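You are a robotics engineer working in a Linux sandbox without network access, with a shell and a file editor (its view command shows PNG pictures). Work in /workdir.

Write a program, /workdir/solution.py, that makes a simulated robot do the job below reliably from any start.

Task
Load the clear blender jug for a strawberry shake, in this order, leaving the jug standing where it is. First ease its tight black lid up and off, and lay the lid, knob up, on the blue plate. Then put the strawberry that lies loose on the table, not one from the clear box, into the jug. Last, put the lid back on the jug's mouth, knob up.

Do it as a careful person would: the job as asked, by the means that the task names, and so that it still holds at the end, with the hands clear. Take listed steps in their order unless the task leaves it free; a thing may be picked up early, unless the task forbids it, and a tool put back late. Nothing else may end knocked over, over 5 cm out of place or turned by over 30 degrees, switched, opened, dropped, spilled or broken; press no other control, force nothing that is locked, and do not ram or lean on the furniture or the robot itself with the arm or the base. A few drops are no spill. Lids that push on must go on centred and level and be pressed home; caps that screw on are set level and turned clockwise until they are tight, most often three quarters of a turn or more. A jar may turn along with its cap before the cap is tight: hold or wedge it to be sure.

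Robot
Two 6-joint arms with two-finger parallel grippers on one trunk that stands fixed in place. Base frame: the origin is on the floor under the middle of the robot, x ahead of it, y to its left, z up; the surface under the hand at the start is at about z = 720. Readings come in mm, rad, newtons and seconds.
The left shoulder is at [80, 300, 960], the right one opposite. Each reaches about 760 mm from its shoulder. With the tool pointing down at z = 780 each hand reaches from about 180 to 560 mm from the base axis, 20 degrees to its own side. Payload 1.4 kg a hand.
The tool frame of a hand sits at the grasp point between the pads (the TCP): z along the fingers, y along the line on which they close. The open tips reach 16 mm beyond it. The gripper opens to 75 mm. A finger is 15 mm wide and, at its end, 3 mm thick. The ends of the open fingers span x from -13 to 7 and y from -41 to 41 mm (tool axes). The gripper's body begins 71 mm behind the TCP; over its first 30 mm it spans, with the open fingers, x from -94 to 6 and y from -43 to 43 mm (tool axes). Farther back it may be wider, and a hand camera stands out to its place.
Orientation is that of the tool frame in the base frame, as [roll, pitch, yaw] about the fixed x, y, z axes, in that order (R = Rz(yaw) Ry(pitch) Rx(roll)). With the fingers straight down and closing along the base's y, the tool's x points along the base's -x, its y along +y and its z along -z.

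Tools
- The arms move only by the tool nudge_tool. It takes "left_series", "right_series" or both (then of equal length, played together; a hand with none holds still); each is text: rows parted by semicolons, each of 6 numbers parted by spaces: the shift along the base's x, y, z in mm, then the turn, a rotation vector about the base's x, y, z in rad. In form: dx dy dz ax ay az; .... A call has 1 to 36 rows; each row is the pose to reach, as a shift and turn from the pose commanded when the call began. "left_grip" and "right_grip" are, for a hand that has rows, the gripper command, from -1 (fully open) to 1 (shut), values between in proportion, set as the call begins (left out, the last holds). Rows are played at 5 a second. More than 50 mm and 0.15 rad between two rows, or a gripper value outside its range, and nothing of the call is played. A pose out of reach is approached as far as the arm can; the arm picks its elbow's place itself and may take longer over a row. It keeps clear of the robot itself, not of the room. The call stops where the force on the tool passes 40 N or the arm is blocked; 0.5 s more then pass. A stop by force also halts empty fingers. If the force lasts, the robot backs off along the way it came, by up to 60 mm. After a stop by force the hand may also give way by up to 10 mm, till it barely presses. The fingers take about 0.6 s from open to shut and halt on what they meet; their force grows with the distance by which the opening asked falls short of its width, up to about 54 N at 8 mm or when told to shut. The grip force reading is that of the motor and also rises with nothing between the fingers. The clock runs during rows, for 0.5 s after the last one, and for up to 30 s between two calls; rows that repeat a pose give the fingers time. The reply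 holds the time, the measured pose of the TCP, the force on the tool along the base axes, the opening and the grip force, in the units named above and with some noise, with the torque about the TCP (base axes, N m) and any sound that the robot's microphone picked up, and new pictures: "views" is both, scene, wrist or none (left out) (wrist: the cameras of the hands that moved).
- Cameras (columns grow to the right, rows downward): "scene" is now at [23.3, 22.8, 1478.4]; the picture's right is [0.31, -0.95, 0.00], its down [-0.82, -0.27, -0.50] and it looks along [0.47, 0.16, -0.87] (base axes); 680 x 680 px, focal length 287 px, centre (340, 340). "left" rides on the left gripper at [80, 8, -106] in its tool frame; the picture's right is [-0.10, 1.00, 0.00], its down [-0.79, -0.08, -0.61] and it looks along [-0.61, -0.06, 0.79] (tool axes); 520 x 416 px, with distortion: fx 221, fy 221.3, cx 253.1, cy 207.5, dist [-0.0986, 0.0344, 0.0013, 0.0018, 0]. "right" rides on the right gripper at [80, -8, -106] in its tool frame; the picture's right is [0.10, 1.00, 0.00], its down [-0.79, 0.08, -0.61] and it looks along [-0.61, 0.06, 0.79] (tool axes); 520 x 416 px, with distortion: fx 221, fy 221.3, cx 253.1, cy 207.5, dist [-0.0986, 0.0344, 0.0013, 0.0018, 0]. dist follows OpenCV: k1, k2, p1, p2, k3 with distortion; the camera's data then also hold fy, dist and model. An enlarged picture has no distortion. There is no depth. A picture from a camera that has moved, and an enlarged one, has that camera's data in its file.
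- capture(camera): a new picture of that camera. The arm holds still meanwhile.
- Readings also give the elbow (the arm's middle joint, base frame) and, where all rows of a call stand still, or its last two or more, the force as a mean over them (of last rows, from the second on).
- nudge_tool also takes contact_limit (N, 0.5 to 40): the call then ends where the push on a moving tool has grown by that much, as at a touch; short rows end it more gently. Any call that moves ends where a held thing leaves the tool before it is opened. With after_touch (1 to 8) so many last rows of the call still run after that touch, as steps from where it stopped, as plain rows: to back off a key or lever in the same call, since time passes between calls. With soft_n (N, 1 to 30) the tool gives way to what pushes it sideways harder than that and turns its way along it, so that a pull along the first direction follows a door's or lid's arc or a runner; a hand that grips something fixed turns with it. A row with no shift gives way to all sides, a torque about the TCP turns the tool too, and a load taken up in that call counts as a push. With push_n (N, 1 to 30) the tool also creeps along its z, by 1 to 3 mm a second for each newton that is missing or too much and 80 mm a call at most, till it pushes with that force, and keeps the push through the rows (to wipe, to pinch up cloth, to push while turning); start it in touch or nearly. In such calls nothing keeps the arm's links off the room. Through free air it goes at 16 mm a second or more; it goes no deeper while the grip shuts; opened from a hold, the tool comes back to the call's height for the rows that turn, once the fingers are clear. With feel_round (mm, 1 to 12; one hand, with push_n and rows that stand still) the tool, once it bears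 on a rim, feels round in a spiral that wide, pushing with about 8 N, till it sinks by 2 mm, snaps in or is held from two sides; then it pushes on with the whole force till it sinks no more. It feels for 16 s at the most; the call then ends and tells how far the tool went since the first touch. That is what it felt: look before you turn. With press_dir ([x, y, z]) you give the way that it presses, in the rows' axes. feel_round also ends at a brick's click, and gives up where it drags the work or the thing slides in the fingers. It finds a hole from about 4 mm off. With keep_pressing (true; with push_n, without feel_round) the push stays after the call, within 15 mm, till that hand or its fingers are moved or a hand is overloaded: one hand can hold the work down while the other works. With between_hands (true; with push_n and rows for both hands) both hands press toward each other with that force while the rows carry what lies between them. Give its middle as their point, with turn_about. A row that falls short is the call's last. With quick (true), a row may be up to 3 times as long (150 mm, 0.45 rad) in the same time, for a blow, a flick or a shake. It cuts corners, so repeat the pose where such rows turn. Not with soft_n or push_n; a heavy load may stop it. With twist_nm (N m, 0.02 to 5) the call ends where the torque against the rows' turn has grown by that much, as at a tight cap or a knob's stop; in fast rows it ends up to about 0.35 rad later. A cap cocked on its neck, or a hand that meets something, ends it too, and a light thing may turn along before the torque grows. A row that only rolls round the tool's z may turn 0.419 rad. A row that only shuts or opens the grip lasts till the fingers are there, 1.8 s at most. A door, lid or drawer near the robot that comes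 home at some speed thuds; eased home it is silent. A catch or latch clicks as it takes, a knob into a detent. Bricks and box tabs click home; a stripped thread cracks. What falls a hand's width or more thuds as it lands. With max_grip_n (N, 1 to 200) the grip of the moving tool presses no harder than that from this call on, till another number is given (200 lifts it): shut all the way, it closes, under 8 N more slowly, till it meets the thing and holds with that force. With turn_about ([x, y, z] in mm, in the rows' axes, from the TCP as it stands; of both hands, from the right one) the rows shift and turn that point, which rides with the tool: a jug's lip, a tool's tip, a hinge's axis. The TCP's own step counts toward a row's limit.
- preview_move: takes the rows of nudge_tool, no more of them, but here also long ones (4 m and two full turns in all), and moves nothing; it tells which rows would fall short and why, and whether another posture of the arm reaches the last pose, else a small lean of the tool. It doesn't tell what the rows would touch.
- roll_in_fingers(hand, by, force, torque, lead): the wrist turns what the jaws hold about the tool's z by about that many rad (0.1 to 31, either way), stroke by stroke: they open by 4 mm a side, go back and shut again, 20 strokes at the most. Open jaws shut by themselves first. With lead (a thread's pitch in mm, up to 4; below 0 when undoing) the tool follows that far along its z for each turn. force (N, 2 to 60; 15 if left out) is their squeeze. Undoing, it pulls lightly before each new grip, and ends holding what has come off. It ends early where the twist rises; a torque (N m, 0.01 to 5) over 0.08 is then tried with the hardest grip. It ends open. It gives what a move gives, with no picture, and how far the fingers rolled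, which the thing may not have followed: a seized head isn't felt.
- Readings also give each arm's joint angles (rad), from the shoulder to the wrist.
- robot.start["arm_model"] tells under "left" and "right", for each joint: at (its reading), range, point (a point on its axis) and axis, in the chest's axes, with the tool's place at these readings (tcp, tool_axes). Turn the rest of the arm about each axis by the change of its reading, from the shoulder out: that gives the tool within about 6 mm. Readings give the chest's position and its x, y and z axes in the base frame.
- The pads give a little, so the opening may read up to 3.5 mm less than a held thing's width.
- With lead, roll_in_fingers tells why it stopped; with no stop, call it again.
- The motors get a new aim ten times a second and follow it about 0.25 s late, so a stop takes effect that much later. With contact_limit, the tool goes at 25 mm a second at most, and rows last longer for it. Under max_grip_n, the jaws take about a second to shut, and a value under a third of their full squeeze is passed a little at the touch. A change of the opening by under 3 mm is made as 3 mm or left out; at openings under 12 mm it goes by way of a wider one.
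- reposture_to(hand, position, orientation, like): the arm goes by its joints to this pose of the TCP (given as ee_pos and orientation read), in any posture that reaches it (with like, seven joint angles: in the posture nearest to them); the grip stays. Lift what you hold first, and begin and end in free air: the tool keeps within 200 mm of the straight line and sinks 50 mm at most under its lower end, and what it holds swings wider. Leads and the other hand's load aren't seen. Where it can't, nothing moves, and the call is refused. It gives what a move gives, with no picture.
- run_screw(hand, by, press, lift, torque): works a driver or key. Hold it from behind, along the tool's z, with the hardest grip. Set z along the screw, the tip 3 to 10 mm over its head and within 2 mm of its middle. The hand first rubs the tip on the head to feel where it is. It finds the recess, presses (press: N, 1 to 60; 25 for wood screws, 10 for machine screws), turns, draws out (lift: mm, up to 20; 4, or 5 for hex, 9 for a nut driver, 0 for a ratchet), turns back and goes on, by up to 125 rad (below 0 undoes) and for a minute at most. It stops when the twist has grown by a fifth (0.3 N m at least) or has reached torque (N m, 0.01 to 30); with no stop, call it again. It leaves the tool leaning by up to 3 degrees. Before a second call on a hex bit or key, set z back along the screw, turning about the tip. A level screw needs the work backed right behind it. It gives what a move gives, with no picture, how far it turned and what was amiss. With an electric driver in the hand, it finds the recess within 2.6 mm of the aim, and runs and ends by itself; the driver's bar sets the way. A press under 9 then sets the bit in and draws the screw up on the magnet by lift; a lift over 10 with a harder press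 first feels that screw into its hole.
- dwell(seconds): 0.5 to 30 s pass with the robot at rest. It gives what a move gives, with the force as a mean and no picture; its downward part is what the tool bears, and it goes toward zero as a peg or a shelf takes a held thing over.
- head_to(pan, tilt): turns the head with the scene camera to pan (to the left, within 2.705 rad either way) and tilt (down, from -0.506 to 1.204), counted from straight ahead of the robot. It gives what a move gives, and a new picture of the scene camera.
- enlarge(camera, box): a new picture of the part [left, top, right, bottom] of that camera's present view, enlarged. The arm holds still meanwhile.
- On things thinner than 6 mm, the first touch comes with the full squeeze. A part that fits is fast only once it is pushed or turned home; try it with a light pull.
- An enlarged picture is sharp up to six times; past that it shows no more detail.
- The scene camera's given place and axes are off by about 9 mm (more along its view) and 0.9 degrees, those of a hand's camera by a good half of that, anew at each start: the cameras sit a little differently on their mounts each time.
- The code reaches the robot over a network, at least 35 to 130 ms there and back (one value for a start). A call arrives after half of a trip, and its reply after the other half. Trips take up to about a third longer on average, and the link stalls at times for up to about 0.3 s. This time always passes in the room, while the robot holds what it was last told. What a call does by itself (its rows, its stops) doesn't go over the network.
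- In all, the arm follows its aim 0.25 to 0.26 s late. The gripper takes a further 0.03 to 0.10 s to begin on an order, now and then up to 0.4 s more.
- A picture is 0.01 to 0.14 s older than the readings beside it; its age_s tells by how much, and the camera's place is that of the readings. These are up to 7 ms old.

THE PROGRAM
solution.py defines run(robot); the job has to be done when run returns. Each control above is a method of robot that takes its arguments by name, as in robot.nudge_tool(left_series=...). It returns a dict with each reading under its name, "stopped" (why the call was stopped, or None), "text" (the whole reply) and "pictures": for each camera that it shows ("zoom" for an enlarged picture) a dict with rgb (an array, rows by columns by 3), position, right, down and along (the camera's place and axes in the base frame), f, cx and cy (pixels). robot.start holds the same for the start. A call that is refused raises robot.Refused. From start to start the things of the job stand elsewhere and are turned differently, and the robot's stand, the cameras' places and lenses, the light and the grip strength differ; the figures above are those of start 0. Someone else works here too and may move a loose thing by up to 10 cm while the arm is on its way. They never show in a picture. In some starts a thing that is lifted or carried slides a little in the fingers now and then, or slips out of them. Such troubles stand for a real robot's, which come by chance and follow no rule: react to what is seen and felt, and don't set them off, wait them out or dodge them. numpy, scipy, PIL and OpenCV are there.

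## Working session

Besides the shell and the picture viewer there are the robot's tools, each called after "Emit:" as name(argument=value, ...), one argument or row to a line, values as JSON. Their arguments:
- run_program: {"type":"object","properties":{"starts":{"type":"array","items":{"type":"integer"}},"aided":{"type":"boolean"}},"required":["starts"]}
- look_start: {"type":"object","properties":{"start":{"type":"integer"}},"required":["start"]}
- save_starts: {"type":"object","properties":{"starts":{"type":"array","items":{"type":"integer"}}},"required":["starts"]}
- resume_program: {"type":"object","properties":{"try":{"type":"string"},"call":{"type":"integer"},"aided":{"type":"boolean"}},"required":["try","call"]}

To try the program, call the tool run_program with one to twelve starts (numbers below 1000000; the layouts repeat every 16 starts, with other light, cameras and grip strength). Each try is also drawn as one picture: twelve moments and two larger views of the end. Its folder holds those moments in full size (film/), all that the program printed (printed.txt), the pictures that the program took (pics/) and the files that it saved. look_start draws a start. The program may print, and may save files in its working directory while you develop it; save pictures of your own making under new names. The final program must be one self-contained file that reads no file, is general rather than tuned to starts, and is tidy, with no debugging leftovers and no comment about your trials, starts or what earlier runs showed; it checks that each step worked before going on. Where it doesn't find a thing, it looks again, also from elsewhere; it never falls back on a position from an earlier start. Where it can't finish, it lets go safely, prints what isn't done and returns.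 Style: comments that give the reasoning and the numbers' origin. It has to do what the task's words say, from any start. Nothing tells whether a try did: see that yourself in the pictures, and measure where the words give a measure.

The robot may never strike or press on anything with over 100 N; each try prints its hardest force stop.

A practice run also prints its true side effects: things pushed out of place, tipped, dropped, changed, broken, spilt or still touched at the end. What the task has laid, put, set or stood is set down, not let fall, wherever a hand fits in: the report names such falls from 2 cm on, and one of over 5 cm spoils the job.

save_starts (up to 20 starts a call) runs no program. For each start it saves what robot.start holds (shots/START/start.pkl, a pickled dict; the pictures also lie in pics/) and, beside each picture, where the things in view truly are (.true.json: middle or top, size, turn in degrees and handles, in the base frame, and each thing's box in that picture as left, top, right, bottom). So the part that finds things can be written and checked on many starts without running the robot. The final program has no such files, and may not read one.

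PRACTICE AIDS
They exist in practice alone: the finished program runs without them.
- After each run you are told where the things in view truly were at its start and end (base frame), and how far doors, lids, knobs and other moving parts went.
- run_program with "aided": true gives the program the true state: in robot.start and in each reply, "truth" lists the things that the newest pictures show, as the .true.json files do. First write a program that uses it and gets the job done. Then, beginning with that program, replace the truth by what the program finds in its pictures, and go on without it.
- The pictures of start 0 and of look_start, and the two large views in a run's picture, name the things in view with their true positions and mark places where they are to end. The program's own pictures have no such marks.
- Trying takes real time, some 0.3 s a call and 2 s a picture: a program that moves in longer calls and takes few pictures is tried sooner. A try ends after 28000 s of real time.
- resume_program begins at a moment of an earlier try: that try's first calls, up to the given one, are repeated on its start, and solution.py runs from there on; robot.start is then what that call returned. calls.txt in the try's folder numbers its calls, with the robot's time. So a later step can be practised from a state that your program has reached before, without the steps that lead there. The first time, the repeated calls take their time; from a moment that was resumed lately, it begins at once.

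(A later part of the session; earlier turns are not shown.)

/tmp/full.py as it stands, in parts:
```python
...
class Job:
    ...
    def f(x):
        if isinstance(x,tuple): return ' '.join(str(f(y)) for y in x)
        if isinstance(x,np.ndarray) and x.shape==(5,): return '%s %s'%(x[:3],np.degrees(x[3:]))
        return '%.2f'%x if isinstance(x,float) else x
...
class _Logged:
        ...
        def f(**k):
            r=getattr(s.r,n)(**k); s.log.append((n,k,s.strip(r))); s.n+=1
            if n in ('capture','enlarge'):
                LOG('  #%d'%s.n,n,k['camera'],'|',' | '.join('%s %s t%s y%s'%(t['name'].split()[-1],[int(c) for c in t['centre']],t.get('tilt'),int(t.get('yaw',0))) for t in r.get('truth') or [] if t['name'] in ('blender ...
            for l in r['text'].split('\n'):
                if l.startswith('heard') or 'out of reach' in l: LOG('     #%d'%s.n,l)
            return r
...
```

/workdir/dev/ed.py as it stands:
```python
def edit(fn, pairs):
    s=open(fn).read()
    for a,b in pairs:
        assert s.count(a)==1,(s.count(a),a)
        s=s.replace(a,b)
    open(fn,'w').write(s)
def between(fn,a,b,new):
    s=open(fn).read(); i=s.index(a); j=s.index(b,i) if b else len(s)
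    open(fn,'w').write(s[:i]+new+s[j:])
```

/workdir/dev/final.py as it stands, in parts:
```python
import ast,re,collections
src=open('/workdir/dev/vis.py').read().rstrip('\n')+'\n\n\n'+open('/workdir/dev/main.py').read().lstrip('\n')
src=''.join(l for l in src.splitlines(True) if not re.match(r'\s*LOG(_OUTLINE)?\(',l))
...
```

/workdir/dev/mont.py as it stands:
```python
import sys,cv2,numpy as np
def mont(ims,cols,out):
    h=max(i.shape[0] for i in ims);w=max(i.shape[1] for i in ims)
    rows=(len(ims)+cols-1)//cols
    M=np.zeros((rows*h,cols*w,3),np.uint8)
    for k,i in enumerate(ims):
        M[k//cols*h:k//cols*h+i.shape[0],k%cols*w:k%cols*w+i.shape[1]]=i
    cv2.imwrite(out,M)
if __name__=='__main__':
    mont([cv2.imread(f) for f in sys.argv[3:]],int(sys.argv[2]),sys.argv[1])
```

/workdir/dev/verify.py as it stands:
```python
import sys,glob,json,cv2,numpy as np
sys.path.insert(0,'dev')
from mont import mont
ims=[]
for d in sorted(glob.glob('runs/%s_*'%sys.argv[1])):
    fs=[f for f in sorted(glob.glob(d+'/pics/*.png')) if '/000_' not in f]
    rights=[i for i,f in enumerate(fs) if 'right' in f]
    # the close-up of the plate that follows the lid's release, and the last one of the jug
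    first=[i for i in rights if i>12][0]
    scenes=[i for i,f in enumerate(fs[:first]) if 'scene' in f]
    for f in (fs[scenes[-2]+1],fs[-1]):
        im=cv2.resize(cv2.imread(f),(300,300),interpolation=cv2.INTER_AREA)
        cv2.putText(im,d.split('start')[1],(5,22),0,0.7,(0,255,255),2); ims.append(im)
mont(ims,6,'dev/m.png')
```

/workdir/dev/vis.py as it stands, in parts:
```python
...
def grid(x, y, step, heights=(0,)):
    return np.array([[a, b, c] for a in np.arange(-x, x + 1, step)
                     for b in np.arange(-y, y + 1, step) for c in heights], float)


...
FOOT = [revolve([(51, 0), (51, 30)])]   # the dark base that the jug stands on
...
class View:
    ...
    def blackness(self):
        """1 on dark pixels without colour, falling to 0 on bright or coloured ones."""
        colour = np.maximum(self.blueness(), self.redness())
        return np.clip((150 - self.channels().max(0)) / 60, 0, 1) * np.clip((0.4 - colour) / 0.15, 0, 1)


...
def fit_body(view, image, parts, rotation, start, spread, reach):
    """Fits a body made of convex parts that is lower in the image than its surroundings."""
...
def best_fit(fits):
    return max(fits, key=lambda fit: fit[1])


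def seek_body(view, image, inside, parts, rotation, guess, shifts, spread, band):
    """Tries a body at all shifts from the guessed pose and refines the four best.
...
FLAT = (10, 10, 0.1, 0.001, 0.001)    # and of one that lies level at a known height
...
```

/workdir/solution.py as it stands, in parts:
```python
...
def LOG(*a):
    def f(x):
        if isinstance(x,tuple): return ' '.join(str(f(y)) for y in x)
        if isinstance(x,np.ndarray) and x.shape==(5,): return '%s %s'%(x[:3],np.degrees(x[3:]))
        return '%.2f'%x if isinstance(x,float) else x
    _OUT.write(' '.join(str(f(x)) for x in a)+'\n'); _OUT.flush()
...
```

```bash
cd /workdir && cat > dev/margins.py <<'E'
import glob,re,sys,numpy as np,collections
np.set_printoptions(precision=2, suppress=True, linewidth=200)
num=lambda s:[float(x) for x in re.findall(r'-?\d+\.?\d*(?:e[-+]\d+)?',s)]
M=collections.defaultdict(list)
for k in sys.argv[1:]:
  for d in sorted(glob.glob('runs/%s_*'%k)):
    r=d.split('start')[1]; prev=''
    for l in open(d+'/log.txt'):
        n=num(l); add=lambda key,v: M[key].append((v,r))
        if l.startswith('camera'): add('camera >0.7',n[-1])
        elif l.startswith('flat lid') and n[2]<800: add('lid flat >0.45',n[-1])
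        elif l.startswith('find lid'): add('lid free >0.6',n[-1])
        elif l.startswith('find plate'): add('plate >0.33',n[-1])
        elif l.startswith('plate'): add('plate under lid >0.25',n[-1])
        elif l.startswith('head lid'): add('head lid (0.45)',n[5])
        elif l.startswith('hover'): add('hover jug >0.6' if n[2]>850 else 'hover plate >0.45',n[-1])
        elif l.startswith('near'): add('near >0.33',n[5])
        elif l.startswith('held'): add('held >0.33',n[5])
        elif l.startswith('foot'): add('foot >0.29',n[3]); add('-foot shift',-np.hypot(*n[:2]))
        elif l.startswith('ease'): add('-ease <6',-np.hypot(*n[:2]))
        elif l.startswith('find berry'): add('berry head >0.65',n[-1])
        elif l.startswith('see berry'):
            add('berry hand >0.65',n[5])
            if 'behind' in l: add('-behind <0.12',-n[-1])
        elif l.startswith('release miss'): add('-release <16',-np.linalg.norm(n))
        elif l.startswith('in jug') and n[0]>0: add('in jug >0.05',n[0]); add('-in jug off <48',-np.hypot(n[1],n[2]))
        elif l.startswith('end'): add('-end xy <6',-np.hypot(*n[:2])); add('-end z <2',-abs(n[2])); add('-end lean <2',-np.hypot(*n[3:5]))
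for k,v in M.items():
    v.sort(); print('%-24s n=%3d median %.2f  worst'%(k,len(v),v[len(v)//2][0]),' '.join('%.2f(%s)'%x for x in v[:4]))
E
python3 dev/margins.py 063 064
```

```text
camera >0.7              n= 37 median 0.95  worst 0.64(99) 0.65(99) 0.79(101) 0.80(101)
lid free >0.6            n= 71 median 0.97  worst 0.89(84) 0.90(100) 0.90(84) 0.91(84)
plate >0.33              n= 36 median 0.73  worst 0.40(101) 0.45(102) 0.45(102) 0.45(87)
hover jug >0.6           n= 54 median 0.99  worst 0.85(98) 0.86(80) 0.87(102) 0.89(86)
foot >0.29               n=134 median 0.57  worst 0.35(104) 0.37(80) 0.38(96) 0.39(80)
-foot shift              n=134 median -0.00  worst -2.62(86) -2.34(88) -1.28(87) -0.78(87)
near >0.33               n=216 median 0.64  worst 0.31(84) 0.33(84) 0.35(84) 0.36(84)
held >0.33               n=120 median 0.84  worst 0.45(97) 0.50(104) 0.50(84) 0.51(96)
-ease <6                 n= 18 median -0.10  worst -0.22(104) -0.20(87) -0.14(96) -0.10(100)
plate under lid >0.25    n= 18 median 0.55  worst 0.38(97) 0.45(100) 0.48(102) 0.49(101)
head lid (0.45)          n= 18 median 0.59  worst 0.40(101) 0.40(96) 0.44(85) 0.45(80)
lid flat >0.45           n= 49 median 0.72  worst 0.53(80) 0.54(94) 0.54(94) 0.54(96)
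berry head >0.65         n= 18 median 0.96  worst 0.95(104) 0.95(80) 0.95(88) 0.95(94)
berry hand >0.65         n= 81 median 0.96  worst 0.93(97) 0.94(104) 0.94(80) 0.94(97)
-behind <0.12            n= 18 median -0.00  worst -0.01(94) -0.00(100) -0.00(101) -0.00(102)
-release <16             n= 18 median -1.85  worst -5.84(80) -5.43(101) -4.41(86) -3.36(93)
in jug >0.05             n= 18 median 0.88  worst 0.35(99) 0.69(102) 0.77(94) 0.79(86)
-in jug off <48          n= 18 median -29.44  worst -33.80(98) -32.31(86) -31.46(94) -31.43(95)
hover plate >0.45        n= 31 median 0.82  worst 0.62(96) 0.63(98) 0.66(97) 0.68(104)
-end xy <6               n= 17 median -2.40  worst -3.86(100) -3.82(86) -3.79(88) -3.70(87)
-end z <2                n= 17 median -0.10  worst -0.70(85) -0.40(86) -0.30(93) -0.20(80)
-end lean <2             n= 17 median -0.00  worst -0.10(100) -0.10(103) -0.10(85) -0.10(86)
```

Emit:
run_program(
  starts=[105,106,107,108,109,110,111,112,113,114,115,116],
)

```text
start 105: the program ran to its end; ended at 158 s after 145 calls; force stops 0; side effects: none; picture: runs/065_start105/film.png
truly, at the start (base frame, mm): blender lid middle [487.0, -119.0, 932.0], turned -174.0 degrees; side plate middle [491.0, 169.0, 730.0], turned -157.0 degrees; strawberry middle [462.0, -290.0, 742.0], turned -171.0 degrees; blender jug middle [462.0, -122.0, 823.0], turned -174.0 degrees; dough ball middle [755.0, 182.0, 753.0]; pastry board middle [750.0, 180.0, 728.0], turned -88.0 degrees
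truly, at the end (base frame, mm): blender lid middle [486.0, -120.0, 932.0], turned -177.0 degrees; side plate middle [491.0, 169.0, 730.0], turned -157.0 degrees; strawberry middle [507.0, -98.0, 768.0], turned 155.0 degrees; blender jug middle [462.0, -122.0, 823.0], turned -174.0 degrees
Done: the strawberry is in the jug and the lid is back on.

start 106: the program ran to its end; ended at 151 s after 136 calls; force stops 0; side effects: none; picture: runs/065_start106/film.png
truly, at the start (base frame, mm): blender lid middle [517.0, -90.0, 932.0], turned 172.0 degrees; side plate middle [476.0, 287.0, 730.0], turned -155.0 degrees; strawberry middle [474.0, -351.0, 742.0], turned 37.0 degrees; blender jug middle [492.0, -86.0, 823.0], turned 172.0 degrees; dough ball middle [755.0, 182.0, 753.0]; pastry board middle [750.0, 180.0, 728.0], turned -88.0 degrees; glass measuring jug middle [665.0, 643.0, 779.0], turned -33.0 degrees
truly, at the end (base frame, mm): blender lid middle [514.0, -89.0, 932.0], turned 174.0 degrees; side plate middle [476.0, 287.0, 730.0], turned -155.0 degrees; strawberry middle [539.0, -83.0, 767.0], turned 11.0 degrees; blender jug middle [492.0, -86.0, 823.0], turned 172.0 degrees
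Done: the strawberry is in the jug and the lid is back on.

start 107: the program ran to its end; ended at 153 s after 138 calls; force stops 0; side effects: none; picture: runs/065_start107/film.png
truly, at the start (base frame, mm): blender lid middle [522.0, -53.0, 932.0], turned -167.0 degrees; side plate middle [482.0, 311.0, 730.0], turned -180.0 degrees; strawberry middle [559.0, -233.0, 742.0], turned -154.0 degrees; blender jug middle [498.0, -59.0, 823.0], turned -167.0 degrees; dough ball middle [805.0, 232.0, 753.0]; pastry board middle [800.0, 230.0, 728.0], turned -88.0 degrees
truly, at the end (base frame, mm): blender lid middle [522.0, -50.0, 932.0], turned -167.0 degrees; side plate middle [482.0, 311.0, 730.0], turned -180.0 degrees; strawberry middle [543.0, -35.0, 771.0], turned -145.0 degrees; blender jug middle [498.0, -59.0, 823.0], turned -167.0 degrees
Done: the strawberry is in the jug and the lid is back on.

start 108: the program ran to its end; ended at 169 s after 142 calls; force stops 0; side effects: none; picture: runs/065_start108/film.png
truly, at the start (base frame, mm): blender lid middle [453.0, -8.0, 932.0], turned -10.0 degrees; side plate middle [518.0, 296.0, 730.0], turned 93.0 degrees; strawberry middle [547.0, -236.0, 742.0], turned 92.0 degrees; blender jug middle [478.0, -13.0, 823.0], turned -10.0 degrees; dough ball middle [755.0, 232.0, 753.0]; pastry board middle [750.0, 230.0, 728.0], turned -88.0 degrees
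truly, at the end (base frame, mm): blender lid middle [455.0, -8.0, 932.0], turned -9.0 degrees; side plate middle [518.0, 296.0, 730.0], turned 93.0 degrees; strawberry middle [426.0, -1.0, 762.0], turned 73.0 degrees; blender jug middle [478.0, -13.0, 823.0], turned -10.0 degrees
Done: the strawberry is in the jug and the lid is back on.

start 109: the program ran to its end; ended at 168 s after 140 calls; force stops 0; side effects: none; picture: runs/065_start109/film.png
truly, at the start (base frame, mm): blender lid middle [557.0, 45.0, 932.0], turned 101.0 degrees; side plate middle [543.0, 413.0, 730.0], turned 99.0 degrees; strawberry middle [509.0, -174.0, 742.0], turned -26.0 degrees; blender jug middle [552.0, 70.0, 823.0], turned 100.0 degrees; dough ball middle [805.0, 282.0, 753.0]; pastry board middle [800.0, 280.0, 728.0], turned -88.0 degrees
truly, at the end (base frame, mm): blender lid middle [554.0, 43.0, 932.0], turned 102.0 degrees; side plate middle [543.0, 413.0, 730.0], turned 99.0 degrees; strawberry middle [573.0, 63.0, 771.0], turned 34.0 degrees; blender jug middle [553.0, 70.0, 823.0], turned 101.0 degrees
Done: the strawberry is in the jug and the lid is back on.

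start 110: the program ran to its end; ended at 197 s after 174 calls; force stops 0; side effects: none; picture: runs/065_start110/film.png
truly, at the start (base frame, mm): blender lid middle [482.0, -12.0, 932.0], turned -93.0 degrees; side plate middle [481.0, 291.0, 730.0], turned 121.0 degrees; strawberry middle [503.0, -352.0, 742.0], turned -127.0 degrees; blender jug middle [481.0, -37.0, 823.0], turned -93.0 degrees; dough ball middle [755.0, 182.0, 753.0]; pastry board middle [750.0, 180.0, 728.0], turned -88.0 degrees; glass measuring jug middle [665.0, 643.0, 779.0], turned -33.0 degrees
truly, at the end (base frame, mm): blender lid middle [483.0, -12.0, 932.0], turned -89.0 degrees; side plate middle [481.0, 291.0, 730.0], turned 121.0 degrees; strawberry middle [454.0, 2.0, 773.0], turned -42.0 degrees; blender jug middle [481.0, -37.0, 823.0], turned -93.0 degrees
Setback: it slipped out of the left hand
Done: the strawberry is in the jug and the lid is back on.

start 111: the program ran to its end; ended at 153 s after 142 calls; force stops 0; side effects: none; picture: runs/065_start111/film.png
truly, at the start (base frame, mm): blender lid middle [496.0, 5.0, 932.0], turned -120.0 degrees; side plate middle [479.0, 232.0, 730.0], turned 10.0 degrees; strawberry middle [531.0, -216.0, 742.0], turned 169.0 degrees; blender jug middle [483.0, -17.0, 823.0], turned -120.0 degrees; dough ball middle [755.0, 232.0, 753.0]; pastry board middle [750.0, 230.0, 728.0], turned -88.0 degrees
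truly, at the end (base frame, mm): blender lid middle [496.0, 4.0, 932.0], turned -120.0 degrees; side plate middle [479.0, 232.0, 730.0], turned 10.0 degrees; strawberry middle [519.0, 25.0, 771.0], turned -142.0 degrees; blender jug middle [484.0, -16.0, 823.0], turned -120.0 degrees
Done: the strawberry is in the jug and the lid is back on.

start 112: the program ran to its end; ended at 160 s after 142 calls; force stops 0; side effects: none; picture: runs/065_start112/film.png
truly, at the start (base frame, mm): blender lid middle [430.0, 31.0, 932.0], turned -164.0 degrees; side plate middle [382.0, 375.0, 730.0], turned -49.0 degrees; strawberry middle [461.0, -255.0, 742.0], turned -140.0 degrees; blender jug middle [406.0, 24.0, 823.0], turned -164.0 degrees; dough ball middle [705.0, 232.0, 753.0]; pastry board middle [700.0, 230.0, 728.0], turned -88.0 degrees; cooling rack middle [770.0, -160.0, 729.0], turned 0.0 degrees
truly, at the end (base frame, mm): blender lid middle [429.0, 27.0, 932.0], turned -164.0 degrees; side plate middle [382.0, 375.0, 730.0], turned -49.0 degrees; strawberry middle [451.0, 52.0, 772.0], turned -128.0 degrees; blender jug middle [406.0, 24.0, 823.0], turned -164.0 degrees
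Done: the strawberry is in the jug and the lid is back on.

start 113: the program ran to its end; ended at 165 s after 141 calls; force stops 0; side effects: none; picture: runs/065_start113/film.png
truly, at the start (base frame, mm): blender lid middle [518.0, 47.0, 932.0], turned 112.0 degrees; side plate middle [487.0, 416.0, 730.0], turned 113.0 degrees; strawberry middle [615.0, -133.0, 742.0], turned 8.0 degrees; blender jug middle [509.0, 70.0, 823.0], turned 112.0 degrees; dough ball middle [805.0, 282.0, 753.0]; pastry board middle [800.0, 280.0, 728.0], turned -88.0 degrees
truly, at the end (base frame, mm): blender lid middle [520.0, 48.0, 932.0], turned 108.0 degrees; side plate middle [487.0, 416.0, 730.0], turned 112.0 degrees; strawberry middle [513.0, 20.0, 761.0], turned -5.0 degrees; blender jug middle [509.0, 70.0, 823.0], turned 112.0 degrees
Done: the strawberry is in the jug and the lid is back on.

start 114: the program ran to its end; ended at 159 s after 144 calls; force stops 0; side effects: none; picture: runs/065_start114/film.png
truly, at the start (base frame, mm): blender lid middle [630.0, 50.0, 932.0], turned -90.0 degrees; side plate middle [529.0, 426.0, 730.0], turned 124.0 degrees; strawberry middle [520.0, -188.0, 742.0], turned 99.0 degrees; blender jug middle [630.0, 25.0, 823.0], turned -90.0 degrees; dough ball middle [805.0, 282.0, 753.0]; pastry board middle [800.0, 280.0, 728.0], turned -88.0 degrees
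truly, at the end (base frame, mm): blender lid middle [627.0, 48.0, 932.0], turned -90.0 degrees; side plate middle [529.0, 426.0, 730.0], turned 124.0 degrees; strawberry middle [649.0, 60.0, 773.0], turned 52.0 degrees; blender jug middle [630.0, 25.0, 823.0], turned -90.0 degrees
Done: the strawberry is in the jug and the lid is back on.

start 115: the program ran to its end; ended at 149 s after 137 calls; force stops 0; side effects: none; picture: runs/065_start115/film.png
truly, at the start (base frame, mm): blender lid middle [489.0, -50.0, 932.0], turned -171.0 degrees; side plate middle [401.0, 171.0, 730.0], turned -92.0 degrees; strawberry middle [544.0, -235.0, 742.0], turned 26.0 degrees; blender jug middle [464.0, -54.0, 823.0], turned -171.0 degrees; dough ball middle [755.0, 182.0, 753.0]; pastry board middle [750.0, 180.0, 728.0], turned -88.0 degrees
truly, at the end (base frame, mm): blender lid middle [487.0, -50.0, 932.0], turned -177.0 degrees; side plate middle [401.0, 171.0, 730.0], turned -92.0 degrees; strawberry middle [476.0, -75.0, 763.0], turned -24.0 degrees; blender jug middle [464.0, -54.0, 823.0], turned -171.0 degrees
Done: the strawberry is in the jug and the lid is back on.

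start 116: the program ran to its end; ended at 162 s after 141 calls; force stops 0; side effects: none; picture: runs/065_start116/film.png
truly, at the start (base frame, mm): blender lid middle [479.0, -52.0, 932.0], turned 179.0 degrees; side plate middle [438.0, 142.0, 730.0], turned 86.0 degrees; strawberry middle [544.0, -308.0, 742.0], turned 131.0 degrees; blender jug middle [454.0, -51.0, 823.0], turned 179.0 degrees; dough ball middle [755.0, 232.0, 753.0]; pastry board middle [750.0, 230.0, 728.0], turned -88.0 degrees
truly, at the end (base frame, mm): blender lid middle [478.0, -54.0, 932.0], turned 179.0 degrees; side plate middle [438.0, 142.0, 730.0], turned 86.0 degrees; strawberry middle [471.0, -21.0, 775.0], turned -141.0 degrees; blender jug middle [454.0, -51.0, 823.0], turned 179.0 degrees
Done: the strawberry is in the jug and the lid is back on.
```

```bash
cd /workdir && python3 dev/margins.py 064 065 && python3 dev/final.py && grep -c "TEST\|LOG" solution.py; diff dev/old/solution_24of24.py solution.py | grep "^>" ; grep -n -i "start [0-9]\|trial\|run [0-9]\|earlier\|debug" solution.py
```

```text
camera >0.7              n= 49 median 0.95  worst 0.64(99) 0.65(99) 0.74(109) 0.77(106)
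lid free >0.6            n= 96 median 0.97  worst 0.90(100) 0.90(106) 0.91(107) 0.91(108)
plate >0.33              n= 48 median 0.74  worst 0.40(101) 0.45(102) 0.45(102) 0.48(101)
hover jug >0.6           n= 72 median 0.99  worst 0.85(98) 0.87(102) 0.88(112) 0.89(114)
foot >0.29               n=147 median 0.61  worst 0.34(112) 0.35(104) 0.35(112) 0.37(112)
-foot shift              n=147 median -0.00  worst -0.50(100) -0.36(105) -0.32(102) -0.32(98)
near >0.33               n=184 median 0.79  worst 0.39(97) 0.41(97) 0.45(97) 0.48(96)
held >0.33               n=123 median 0.83  worst 0.45(97) 0.50(104) 0.50(106) 0.51(96)
-ease <6                 n= 24 median -0.10  worst -0.30(116) -0.22(104) -0.14(96) -0.10(100)
plate under lid >0.25    n= 24 median 0.55  worst 0.38(97) 0.42(114) 0.45(100) 0.48(102)
head lid (0.45)          n= 24 median 0.59  worst 0.40(101) 0.40(96) 0.46(112) 0.47(108)
lid flat >0.45           n= 51 median 0.64  worst 0.54(94) 0.54(94) 0.54(96) 0.55(96)
berry head >0.65         n= 24 median 0.96  worst 0.94(112) 0.95(104) 0.95(108) 0.95(110)
berry hand >0.65         n=114 median 0.96  worst 0.93(106) 0.93(97) 0.94(104) 0.94(106)
-behind <0.12            n= 24 median -0.00  worst -0.01(94) -0.00(100) -0.00(101) -0.00(102)
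-release <16             n= 24 median -1.58  worst -5.99(110) -5.53(108) -5.43(101) -4.16(112)
in jug >0.05             n= 24 median 0.87  worst 0.31(115) 0.35(99) 0.61(105) 0.69(102)
-in jug off <48          n= 24 median -29.87  worst -34.99(109) -34.64(106) -33.80(98) -33.75(105)
hover plate >0.45        n= 27 median 0.77  worst 0.62(96) 0.63(98) 0.65(105) 0.65(109)
-end xy <6               n= 24 median -2.12  worst -3.86(100) -3.86(112) -3.58(114) -3.36(98)
-end z <2                n= 24 median -0.10  worst -0.80(105) -0.50(107) -0.50(110) -0.30(113)
-end lean <2             n= 24 median -0.00  worst -0.10(100) -0.10(103) -0.10(105) -0.10(107)
1252 lines
0
> FOOT = [revolve([(51, 0), (51, 30)])]   # the dark base that the jug stands on
>     """The jug's foot, by its whole outline: its shadow on the table mimics the near half.
>     The jug has most likely stayed put, so the guess, refined within 3 mm, is a candidate as well.
>     image, start = view.lightness(), np.r_[guess, 0, 0]
>     pose, match = best_fit([fit_body(view, image, FOOT, lid_rotation, start, FLAT, 3), seek_body(
>         view, image, view.blackness(), FOOT, lid_rotation, start, grid(across, across, 3), FLAT, band=4)])
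>     return pose[:3], match
> ATTEMPTS = 12         # for each step
> FOOT_VIEW = 0.29      # the jug's foot has 0.32 to 0.8, a fit that is beside it up to 0.26
>         self.high_landings = 0    # how often in a row it came to rest before it was down
>             if self.berry_in_jug(closer(self.seat[:3] - 80 * UP, 170)):
>     def berry_in_jug(self, view):
>         """The handle can hide most of it, but an empty jug shows no red at all. Seen from the
>         head, a strawberry on the table behind the jug seems 56 mm or more off its axis."""
>         spots = [spot for spot in red_spots(view, TABLE + BERRY_IN_JUG) if apart(spot[0], self.seat) < 70]
>         return sum(sizes) > 0.05 and apart(np.average(places, 0, sizes), self.seat) < 48
>         """Takes in a shift of the jug that its foot shows, up to the 10 cm by which someone
>         may have moved it. Returns the head camera's view of the jug."""
>         foot, match = fit_foot(view, self.foot, 111)
>         if match > FOOT_VIEW:
>             self.seat[:3] += foot - self.foot
>             self.foot = foot
>             foot, _ = fit_foot(self.jug_view(), self.foot, 21)
>             if apart(foot, self.foot) < 6:
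>         # After landings on a rim the aim spirals out, by the golden angle of 2.4 rad. That tries
>         # places 6 mm apart, which is the width of the skirt's play.
>         place = place + 3.5 * np.sqrt(self.high_landings) * level_direction(2.4 * self.high_landings)
>                 self.high_landings = 0
>         self.high_landings += 1
>         if not self.berry_in_jug(self.jug_view()):
```

```bash
cd /workdir && python3 - <<'E'
import sys; sys.path.insert(0,'dev')
from ed import edit
edit('dev/vis.py',[("""    pose, match = best_fit([fit_body(view, image, FOOT, lid_rotation, start, FLAT, 3), seek_body(
        view, image, view.blackness(), FOOT, lid_rotation, start, grid(across, across, 3), FLAT, band=4)])
""","""    stayed = fit_body(view, image, FOOT, lid_rotation, start, FLAT, 3)
    moved = seek_body(view, image, view.blackness(), FOOT, lid_rotation, start, grid(across, across, 3), FLAT, 4)
    pose, match = best_fit([stayed, moved])
""")])
E
python3 dev/final.py && python3 -c "import runpy; runpy.run_path('solution.py'); print('loads')" && grep -c "TEST\|LOG\|open(" solution.py; md5sum solution.py
```

```text
1253 lines
loads
0
fcf0de2ef9db2296b5a4259d96f0fc5b  solution.py
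```

Emit:
run_program(
  starts=[117,118,119,120,121,122,123,124,125,126,127,128],
)

```text
start 117: the program ran to its end; ended at 165 s after 146 calls; force stops 0; side effects: none; picture: runs/066_start117/film.png
truly, at the start (base frame, mm): blender lid middle [580.0, 0.0, 932.0], turned -90.0 degrees; side plate middle [435.0, 322.0, 730.0], turned 54.0 degrees; strawberry middle [422.0, -108.0, 742.0], turned 147.0 degrees; blender jug middle [580.0, -25.0, 823.0], turned -90.0 degrees; dough ball middle [755.0, 232.0, 753.0]; pastry board middle [750.0, 230.0, 728.0], turned -88.0 degrees
truly, at the end (base frame, mm): blender lid middle [579.0, 4.0, 932.0], turned -89.0 degrees; side plate middle [435.0, 322.0, 730.0], turned 54.0 degrees; strawberry middle [595.0, 26.0, 771.0], turned -127.0 degrees; blender jug middle [580.0, -25.0, 823.0], turned -90.0 degrees
Done: the strawberry is in the jug and the lid is back on.

start 118: the program ran to its end; ended at 186 s after 172 calls; force stops 0; side effects: none; picture: runs/066_start118/film.png
truly, at the start (base frame, mm): blender lid middle [414.0, -43.0, 932.0], turned -27.0 degrees; side plate middle [442.0, 332.0, 730.0], turned 70.0 degrees; strawberry middle [414.0, -259.0, 742.0], turned 38.0 degrees; blender jug middle [436.0, -55.0, 823.0], turned -28.0 degrees; dough ball middle [705.0, 232.0, 753.0]; pastry board middle [700.0, 230.0, 728.0], turned -88.0 degrees; cooling rack middle [770.0, -160.0, 729.0], turned 0.0 degrees
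truly, at the end (base frame, mm): blender lid middle [412.0, -43.0, 932.0], turned -32.0 degrees; side plate middle [442.0, 332.0, 730.0], turned 70.0 degrees; strawberry middle [386.0, -44.0, 763.0], turned 90.0 degrees; blender jug middle [436.0, -55.0, 823.0], turned -28.0 degrees
Setback: it slipped out of the left hand
Done: the strawberry is in the jug and the lid is back on.

start 119: the program ran to its end; ended at 159 s after 141 calls; force stops 0; side effects: none; picture: runs/066_start119/film.png
truly, at the start (base frame, mm): blender lid middle [476.0, 27.0, 932.0], turned -2.0 degrees; side plate middle [463.0, 307.0, 730.0], turned -32.0 degrees; strawberry middle [380.0, -167.0, 742.0], turned -34.0 degrees; blender jug middle [501.0, 26.0, 823.0], turned -2.0 degrees; dough ball middle [755.0, 232.0, 753.0]; pastry board middle [750.0, 230.0, 728.0], turned -88.0 degrees
truly, at the end (base frame, mm): blender lid middle [479.0, 29.0, 932.0], turned 1.0 degrees; side plate middle [463.0, 307.0, 730.0], turned -32.0 degrees; strawberry middle [492.0, 45.0, 771.0], turned 20.0 degrees; blender jug middle [501.0, 26.0, 823.0], turned -2.0 degrees
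Done: the strawberry is in the jug and the lid is back on.

start 120: the program ran to its end; ended at 153 s after 141 calls; force stops 0; side effects: none; picture: runs/066_start120/film.png
truly, at the start (base frame, mm): blender lid middle [446.0, 7.0, 932.0], turned -176.0 degrees; side plate middle [443.0, 351.0, 730.0], turned -175.0 degrees; strawberry middle [507.0, -269.0, 742.0], turned 27.0 degrees; blender jug middle [421.0, 5.0, 823.0], turned -176.0 degrees; dough ball middle [755.0, 232.0, 753.0]; pastry board middle [750.0, 230.0, 728.0], turned -88.0 degrees
truly, at the end (base frame, mm): blender lid middle [448.0, 7.0, 932.0], turned -176.0 degrees; side plate middle [443.0, 351.0, 730.0], turned -175.0 degrees; strawberry middle [467.0, 11.0, 766.0], turned 23.0 degrees; blender jug middle [421.0, 5.0, 823.0], turned -176.0 degrees
Done: the strawberry is in the jug and the lid is back on.

start 121: the program ran to its end; ended at 157 s after 136 calls; force stops 0; side effects: none; picture: runs/066_start121/film.png
truly, at the start (base frame, mm): blender lid middle [487.0, -119.0, 932.0], turned -174.0 degrees; side plate middle [491.0, 169.0, 730.0], turned -157.0 degrees; strawberry middle [462.0, -290.0, 742.0], turned -171.0 degrees; blender jug middle [462.0, -122.0, 823.0], turned -174.0 degrees; dough ball middle [755.0, 182.0, 753.0]; pastry board middle [750.0, 180.0, 728.0], turned -88.0 degrees; glass measuring jug middle [665.0, 643.0, 779.0], turned -33.0 degrees
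truly, at the end (base frame, mm): blender lid middle [487.0, -115.0, 932.0], turned -171.0 degrees; side plate middle [491.0, 169.0, 730.0], turned -157.0 degrees; strawberry middle [508.0, -100.0, 771.0], turned -158.0 degrees; blender jug middle [462.0, -121.0, 823.0], turned -174.0 degrees
Done: the strawberry is in the jug and the lid is back on.

start 122: the program ran to its end; ended at 156 s after 143 calls; force stops 0; side effects: none; picture: runs/066_start122/film.png
truly, at the start (base frame, mm): blender lid middle [517.0, -90.0, 932.0], turned 172.0 degrees; side plate middle [476.0, 287.0, 730.0], turned -155.0 degrees; strawberry middle [474.0, -351.0, 742.0], turned 37.0 degrees; blender jug middle [492.0, -86.0, 823.0], turned 172.0 degrees; dough ball middle [755.0, 182.0, 753.0]; pastry board middle [750.0, 180.0, 728.0], turned -88.0 degrees; glass measuring jug middle [665.0, 643.0, 779.0], turned -33.0 degrees
truly, at the end (base frame, mm): blender lid middle [514.0, -88.0, 932.0], turned 173.0 degrees; side plate middle [476.0, 287.0, 730.0], turned -155.0 degrees; strawberry middle [522.0, -66.0, 765.0], turned 10.0 degrees; blender jug middle [492.0, -87.0, 823.0], turned 172.0 degrees
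Done: the strawberry is in the jug and the lid is back on.

start 123: the program ran to its end; ended at 178 s after 164 calls; force stops 0; side effects: none; picture: runs/066_start123/film.png
truly, at the start (base frame, mm): blender lid middle [522.0, -53.0, 932.0], turned -167.0 degrees; side plate middle [482.0, 311.0, 730.0], turned -180.0 degrees; strawberry middle [559.0, -233.0, 742.0], turned -154.0 degrees; blender jug middle [498.0, -59.0, 823.0], turned -167.0 degrees; dough ball middle [805.0, 232.0, 753.0]; pastry board middle [800.0, 230.0, 728.0], turned -88.0 degrees
truly, at the end (base frame, mm): blender lid middle [522.0, -50.0, 932.0], turned -168.0 degrees; side plate middle [482.0, 311.0, 730.0], turned -180.0 degrees; strawberry middle [533.0, -25.0, 771.0], turned 179.0 degrees; blender jug middle [498.0, -59.0, 823.0], turned -167.0 degrees
Setback: it slipped out of the left hand
Done: the strawberry is in the jug and the lid is back on.

start 124: the program ran to its end; ended at 155 s after 138 calls; force stops 0; side effects: none; picture: runs/066_start124/film.png
truly, at the start (base frame, mm): blender lid middle [453.0, -8.0, 932.0], turned -10.0 degrees; side plate middle [518.0, 296.0, 730.0], turned 93.0 degrees; strawberry middle [547.0, -236.0, 742.0], turned 92.0 degrees; blender jug middle [478.0, -13.0, 823.0], turned -10.0 degrees; dough ball middle [755.0, 232.0, 753.0]; pastry board middle [750.0, 230.0, 728.0], turned -88.0 degrees
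truly, at the end (base frame, mm): blender lid middle [452.0, -9.0, 932.0], turned -10.0 degrees; side plate middle [518.0, 296.0, 730.0], turned 93.0 degrees; strawberry middle [454.0, -2.0, 768.0], turned 35.0 degrees; blender jug middle [478.0, -13.0, 823.0], turned -10.0 degrees
Done: the strawberry is in the jug and the lid is back on.

start 125: the program ran to its end; ended at 167 s after 146 calls; force stops 0; side effects: none; picture: runs/066_start125/film.png
truly, at the start (base frame, mm): blender lid middle [557.0, 45.0, 932.0], turned 101.0 degrees; side plate middle [543.0, 413.0, 730.0], turned 99.0 degrees; strawberry middle [509.0, -174.0, 742.0], turned -26.0 degrees; blender jug middle [552.0, 70.0, 823.0], turned 100.0 degrees; dough ball middle [805.0, 282.0, 753.0]; pastry board middle [800.0, 280.0, 728.0], turned -88.0 degrees
truly, at the end (base frame, mm): blender lid middle [556.0, 43.0, 932.0], turned 105.0 degrees; side plate middle [543.0, 413.0, 730.0], turned 99.0 degrees; strawberry middle [553.0, 72.0, 764.0], turned 1.0 degrees; blender jug middle [552.0, 70.0, 823.0], turned 100.0 degrees
Done: the strawberry is in the jug and the lid is back on.

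start 126: the program ran to its end; ended at 166 s after 153 calls; force stops 0; side effects: none; picture: runs/066_start126/film.png
truly, at the start (base frame, mm): blender lid middle [482.0, -12.0, 932.0], turned -93.0 degrees; side plate middle [481.0, 291.0, 730.0], turned 121.0 degrees; strawberry middle [503.0, -352.0, 742.0], turned -127.0 degrees; blender jug middle [481.0, -37.0, 823.0], turned -93.0 degrees; dough ball middle [755.0, 182.0, 753.0]; pastry board middle [750.0, 180.0, 728.0], turned -88.0 degrees
truly, at the end (base frame, mm): blender lid middle [481.0, -15.0, 932.0], turned -90.0 degrees; side plate middle [481.0, 291.0, 730.0], turned 121.0 degrees; strawberry middle [503.0, 16.0, 768.0], turned -125.0 degrees; blender jug middle [481.0, -37.0, 823.0], turned -93.0 degrees
Done: the strawberry is in the jug and the lid is back on.

start 127: the program ran to its end; ended at 152 s after 141 calls; force stops 0; side effects: none; picture: runs/066_start127/film.png
truly, at the start (base frame, mm): blender lid middle [496.0, 5.0, 932.0], turned -120.0 degrees; side plate middle [479.0, 232.0, 730.0], turned 10.0 degrees; strawberry middle [531.0, -216.0, 742.0], turned 169.0 degrees; blender jug middle [483.0, -17.0, 823.0], turned -120.0 degrees; dough ball middle [755.0, 232.0, 753.0]; pastry board middle [750.0, 230.0, 728.0], turned -88.0 degrees
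truly, at the end (base frame, mm): blender lid middle [496.0, 7.0, 932.0], turned -119.0 degrees; side plate middle [479.0, 232.0, 730.0], turned 10.0 degrees; strawberry middle [511.0, 32.0, 772.0], turned -131.0 degrees; blender jug middle [484.0, -16.0, 823.0], turned -120.0 degrees
Done: the strawberry is in the jug and the lid is back on.

start 128: the program ran to its end; ended at 155 s after 137 calls; force stops 0; side effects: none; picture: runs/066_start128/film.png
truly, at the start (base frame, mm): blender lid middle [430.0, 31.0, 932.0], turned -164.0 degrees; side plate middle [382.0, 375.0, 730.0], turned -49.0 degrees; strawberry middle [461.0, -255.0, 742.0], turned -140.0 degrees; blender jug middle [406.0, 24.0, 823.0], turned -164.0 degrees; dough ball middle [705.0, 232.0, 753.0]; pastry board middle [700.0, 230.0, 728.0], turned -88.0 degrees; cooling rack middle [770.0, -160.0, 729.0], turned 0.0 degrees
truly, at the end (base frame, mm): blender lid middle [431.0, 32.0, 932.0], turned -162.0 degrees; side plate middle [382.0, 375.0, 730.0], turned -49.0 degrees; strawberry middle [451.0, 49.0, 771.0], turned -134.0 degrees; blender jug middle [406.0, 24.0, 823.0], turned -164.0 degrees
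Done: the strawberry is in the jug and the lid is back on.
```

Emit:
run_program(
  starts=[129,130,131,132,133,134,136,137,138,139,141,148],
)

```text
start 129: the program ran to its end; ended at 167 s after 147 calls; force stops 0; side effects: none; picture: runs/067_start129/film.png
truly, at the start (base frame, mm): blender lid middle [518.0, 47.0, 932.0], turned 112.0 degrees; side plate middle [487.0, 416.0, 730.0], turned 113.0 degrees; strawberry middle [615.0, -133.0, 742.0], turned 8.0 degrees; blender jug middle [509.0, 70.0, 823.0], turned 112.0 degrees; dough ball middle [805.0, 282.0, 753.0]; pastry board middle [800.0, 280.0, 728.0], turned -88.0 degrees
truly, at the end (base frame, mm): blender lid middle [519.0, 49.0, 932.0], turned 112.0 degrees; side plate middle [487.0, 416.0, 730.0], turned 112.0 degrees; strawberry middle [514.0, 20.0, 762.0], turned -5.0 degrees; blender jug middle [509.0, 70.0, 823.0], turned 112.0 degrees
Done: the strawberry is in the jug and the lid is back on.

start 130: the program ran to its end; ended at 165 s after 145 calls; force stops 0; side effects: none; picture: runs/067_start130/film.png
truly, at the start (base frame, mm): blender lid middle [630.0, 50.0, 932.0], turned -90.0 degrees; side plate middle [529.0, 426.0, 730.0], turned 124.0 degrees; strawberry middle [520.0, -188.0, 742.0], turned 99.0 degrees; blender jug middle [630.0, 25.0, 823.0], turned -90.0 degrees; dough ball middle [805.0, 282.0, 753.0]; pastry board middle [800.0, 280.0, 728.0], turned -88.0 degrees
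truly, at the end (base frame, mm): blender lid middle [629.0, 49.0, 932.0], turned -89.0 degrees; side plate middle [529.0, 426.0, 730.0], turned 124.0 degrees; strawberry middle [645.0, 67.0, 771.0], turned 32.0 degrees; blender jug middle [630.0, 25.0, 823.0], turned -90.0 degrees
Done: the strawberry is in the jug and the lid is back on.

start 131: the program ran to its end; ended at 156 s after 139 calls; force stops 0; side effects: none; picture: runs/067_start131/film.png
truly, at the start (base frame, mm): blender lid middle [489.0, -50.0, 932.0], turned -171.0 degrees; side plate middle [401.0, 171.0, 730.0], turned -92.0 degrees; strawberry middle [544.0, -235.0, 742.0], turned 26.0 degrees; blender jug middle [464.0, -54.0, 823.0], turned -171.0 degrees; dough ball middle [755.0, 182.0, 753.0]; pastry board middle [750.0, 180.0, 728.0], turned -88.0 degrees; glass measuring jug middle [665.0, 643.0, 779.0], turned -33.0 degrees
truly, at the end (base frame, mm): blender lid middle [489.0, -51.0, 932.0], turned -172.0 degrees; side plate middle [401.0, 171.0, 730.0], turned -91.0 degrees; strawberry middle [461.0, -50.0, 765.0], turned 84.0 degrees; blender jug middle [464.0, -54.0, 823.0], turned -171.0 degrees
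Done: the strawberry is in the jug and the lid is back on.

start 132: the program ran to its end; ended at 152 s after 141 calls; force stops 0; side effects: none; picture: runs/067_start132/film.png
truly, at the start (base frame, mm): blender lid middle [479.0, -52.0, 932.0], turned 179.0 degrees; side plate middle [438.0, 142.0, 730.0], turned 86.0 degrees; strawberry middle [544.0, -308.0, 742.0], turned 131.0 degrees; blender jug middle [454.0, -51.0, 823.0], turned 179.0 degrees; dough ball middle [755.0, 232.0, 753.0]; pastry board middle [750.0, 230.0, 728.0], turned -88.0 degrees
truly, at the end (base frame, mm): blender lid middle [477.0, -53.0, 932.0], turned -179.0 degrees; side plate middle [438.0, 142.0, 730.0], turned 86.0 degrees; strawberry middle [501.0, -38.0, 771.0], turned -144.0 degrees; blender jug middle [454.0, -51.0, 823.0], turned 179.0 degrees
Done: the strawberry is in the jug and the lid is back on.

start 133: the program ran to its end; ended at 152 s after 137 calls; force stops 0; side effects: none; picture: runs/067_start133/film.png
truly, at the start (base frame, mm): blender lid middle [580.0, 0.0, 932.0], turned -90.0 degrees; side plate middle [435.0, 322.0, 730.0], turned 54.0 degrees; strawberry middle [422.0, -108.0, 742.0], turned 147.0 degrees; blender jug middle [580.0, -25.0, 823.0], turned -90.0 degrees; dough ball middle [755.0, 232.0, 753.0]; pastry board middle [750.0, 230.0, 728.0], turned -88.0 degrees
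truly, at the end (base frame, mm): blender lid middle [579.0, 3.0, 932.0], turned -90.0 degrees; side plate middle [435.0, 322.0, 730.0], turned 54.0 degrees; strawberry middle [592.0, 9.0, 776.0], turned -137.0 degrees; blender jug middle [580.0, -25.0, 823.0], turned -90.0 degrees
Done: the strawberry is in the jug and the lid is back on.

start 134: the program ran to its end; ended at 177 s after 165 calls; force stops 0; side effects: none; picture: runs/067_start134/film.png
truly, at the start (base frame, mm): blender lid middle [414.0, -43.0, 932.0], turned -27.0 degrees; side plate middle [442.0, 332.0, 730.0], turned 70.0 degrees; strawberry middle [414.0, -259.0, 742.0], turned 38.0 degrees; blender jug middle [436.0, -55.0, 823.0], turned -28.0 degrees; dough ball middle [705.0, 232.0, 753.0]; pastry board middle [700.0, 230.0, 728.0], turned -88.0 degrees; cooling rack middle [770.0, -160.0, 729.0], turned 0.0 degrees
truly, at the end (base frame, mm): blender lid middle [414.0, -45.0, 932.0], turned -28.0 degrees; side plate middle [442.0, 332.0, 730.0], turned 70.0 degrees; strawberry middle [386.0, -44.0, 763.0], turned 96.0 degrees; blender jug middle [436.0, -55.0, 823.0], turned -28.0 degrees
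Setback: it slipped out of the left hand
Done: the strawberry is in the jug and the lid is back on.

start 136: the program ran to its end; ended at 185 s after 162 calls; force stops 0; side effects: none; picture: runs/067_start136/film.png
truly, at the start (base frame, mm): blender lid middle [446.0, 7.0, 932.0], turned -176.0 degrees; side plate middle [443.0, 351.0, 730.0], turned -175.0 degrees; strawberry middle [507.0, -269.0, 742.0], turned 27.0 degrees; blender jug middle [421.0, 5.0, 823.0], turned -176.0 degrees; dough ball middle [755.0, 232.0, 753.0]; pastry board middle [750.0, 230.0, 728.0], turned -88.0 degrees
truly, at the end (base frame, mm): blender lid middle [446.0, 6.0, 932.0], turned -172.0 degrees; side plate middle [443.0, 351.0, 730.0], turned -175.0 degrees; strawberry middle [437.0, -19.0, 763.0], turned -14.0 degrees; blender jug middle [421.0, 5.0, 823.0], turned -176.0 degrees
Setback: it slipped out of the left hand
Done: the strawberry is in the jug and the lid is back on.

start 137: the program ran to its end; ended at 148 s after 135 calls; force stops 0; side effects: none; picture: runs/067_start137/film.png
truly, at the start (base frame, mm): blender lid middle [487.0, -119.0, 932.0], turned -174.0 degrees; side plate middle [491.0, 169.0, 730.0], turned -157.0 degrees; strawberry middle [462.0, -290.0, 742.0], turned -171.0 degrees; blender jug middle [462.0, -122.0, 823.0], turned -174.0 degrees; dough ball middle [755.0, 182.0, 753.0]; pastry board middle [750.0, 180.0, 728.0], turned -88.0 degrees; glass measuring jug middle [665.0, 643.0, 779.0], turned -33.0 degrees
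truly, at the end (base frame, mm): blender lid middle [486.0, -120.0, 932.0], turned -173.0 degrees; side plate middle [491.0, 169.0, 730.0], turned -157.0 degrees; strawberry middle [505.0, -98.0, 771.0], turned -162.0 degrees; blender jug middle [462.0, -122.0, 823.0], turned -174.0 degrees
Done: the strawberry is in the jug and the lid is back on.

start 138: the program ran to its end; ended at 158 s after 142 calls; force stops 0; side effects: none; picture: runs/067_start138/film.png
truly, at the start (base frame, mm): blender lid middle [517.0, -90.0, 932.0], turned 172.0 degrees; side plate middle [476.0, 287.0, 730.0], turned -155.0 degrees; strawberry middle [474.0, -351.0, 742.0], turned 37.0 degrees; blender jug middle [492.0, -86.0, 823.0], turned 172.0 degrees; dough ball middle [755.0, 182.0, 753.0]; pastry board middle [750.0, 180.0, 728.0], turned -88.0 degrees; glass measuring jug middle [665.0, 643.0, 779.0], turned -33.0 degrees
truly, at the end (base frame, mm): blender lid middle [517.0, -88.0, 932.0], turned 176.0 degrees; side plate middle [476.0, 287.0, 730.0], turned -155.0 degrees; strawberry middle [536.0, -78.0, 776.0], turned 33.0 degrees; blender jug middle [492.0, -86.0, 823.0], turned 172.0 degrees
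Done: the strawberry is in the jug and the lid is back on.

start 139: the program ran to its end; ended at 166 s after 143 calls; force stops 0; side effects: none; picture: runs/067_start139/film.png
truly, at the start (base frame, mm): blender lid middle [522.0, -53.0, 932.0], turned -167.0 degrees; side plate middle [482.0, 311.0, 730.0], turned -180.0 degrees; strawberry middle [559.0, -233.0, 742.0], turned -154.0 degrees; blender jug middle [498.0, -59.0, 823.0], turned -167.0 degrees; dough ball middle [805.0, 232.0, 753.0]; pastry board middle [800.0, 230.0, 728.0], turned -88.0 degrees
truly, at the end (base frame, mm): blender lid middle [520.0, -54.0, 932.0], turned -165.0 degrees; side plate middle [482.0, 311.0, 730.0], turned -180.0 degrees; strawberry middle [547.0, -33.0, 772.0], turned -145.0 degrees; blender jug middle [498.0, -59.0, 823.0], turned -167.0 degrees
Done: the strawberry is in the jug and the lid is back on.

start 141: the program ran to its end; ended at 165 s after 145 calls; force stops 0; side effects: none; picture: runs/067_start141/film.png
truly, at the start (base frame, mm): blender lid middle [557.0, 45.0, 932.0], turned 101.0 degrees; side plate middle [543.0, 413.0, 730.0], turned 99.0 degrees; strawberry middle [509.0, -174.0, 742.0], turned -26.0 degrees; blender jug middle [552.0, 70.0, 823.0], turned 100.0 degrees; dough ball middle [805.0, 282.0, 753.0]; pastry board middle [800.0, 280.0, 728.0], turned -88.0 degrees
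truly, at the end (base frame, mm): blender lid middle [557.0, 48.0, 932.0], turned 103.0 degrees; side plate middle [543.0, 413.0, 730.0], turned 99.0 degrees; strawberry middle [562.0, 67.0, 767.0], turned 37.0 degrees; blender jug middle [553.0, 70.0, 823.0], turned 101.0 degrees
Done: the strawberry is in the jug and the lid is back on.

start 148: the program ran to its end; ended at 157 s after 141 calls; force stops 0; side effects: none; picture: runs/067_start148/film.png
truly, at the start (base frame, mm): blender lid middle [479.0, -52.0, 932.0], turned 179.0 degrees; side plate middle [438.0, 142.0, 730.0], turned 86.0 degrees; strawberry middle [544.0, -308.0, 742.0], turned 131.0 degrees; blender jug middle [454.0, -51.0, 823.0], turned 179.0 degrees; dough ball middle [755.0, 232.0, 753.0]; pastry board middle [750.0, 230.0, 728.0], turned -88.0 degrees
truly, at the end (base frame, mm): blender lid middle [476.0, -52.0, 932.0], turned -179.0 degrees; side plate middle [438.0, 142.0, 730.0], turned 86.0 degrees; strawberry middle [503.0, -41.0, 771.0], turned -144.0 degrees; blender jug middle [454.0, -51.0, 823.0], turned 179.0 degrees
Done: the strawberry is in the jug and the lid is back on.
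```

```bash
cd /workdir && python3 dev/verify.py 066 && cp dev/m.png dev/m1.png && python3 dev/verify.py 067 && cp dev/m.png dev/m2.png; md5sum solution.py runs/066_start117/solution.py runs/067_start148/solution.py
```

```text
fcf0de2ef9db2296b5a4259d96f0fc5b  solution.py
fcf0de2ef9db2296b5a4259d96f0fc5b  runs/066_start117/solution.py
fcf0de2ef9db2296b5a4259d96f0fc5b  runs/067_start148/solution.py
```

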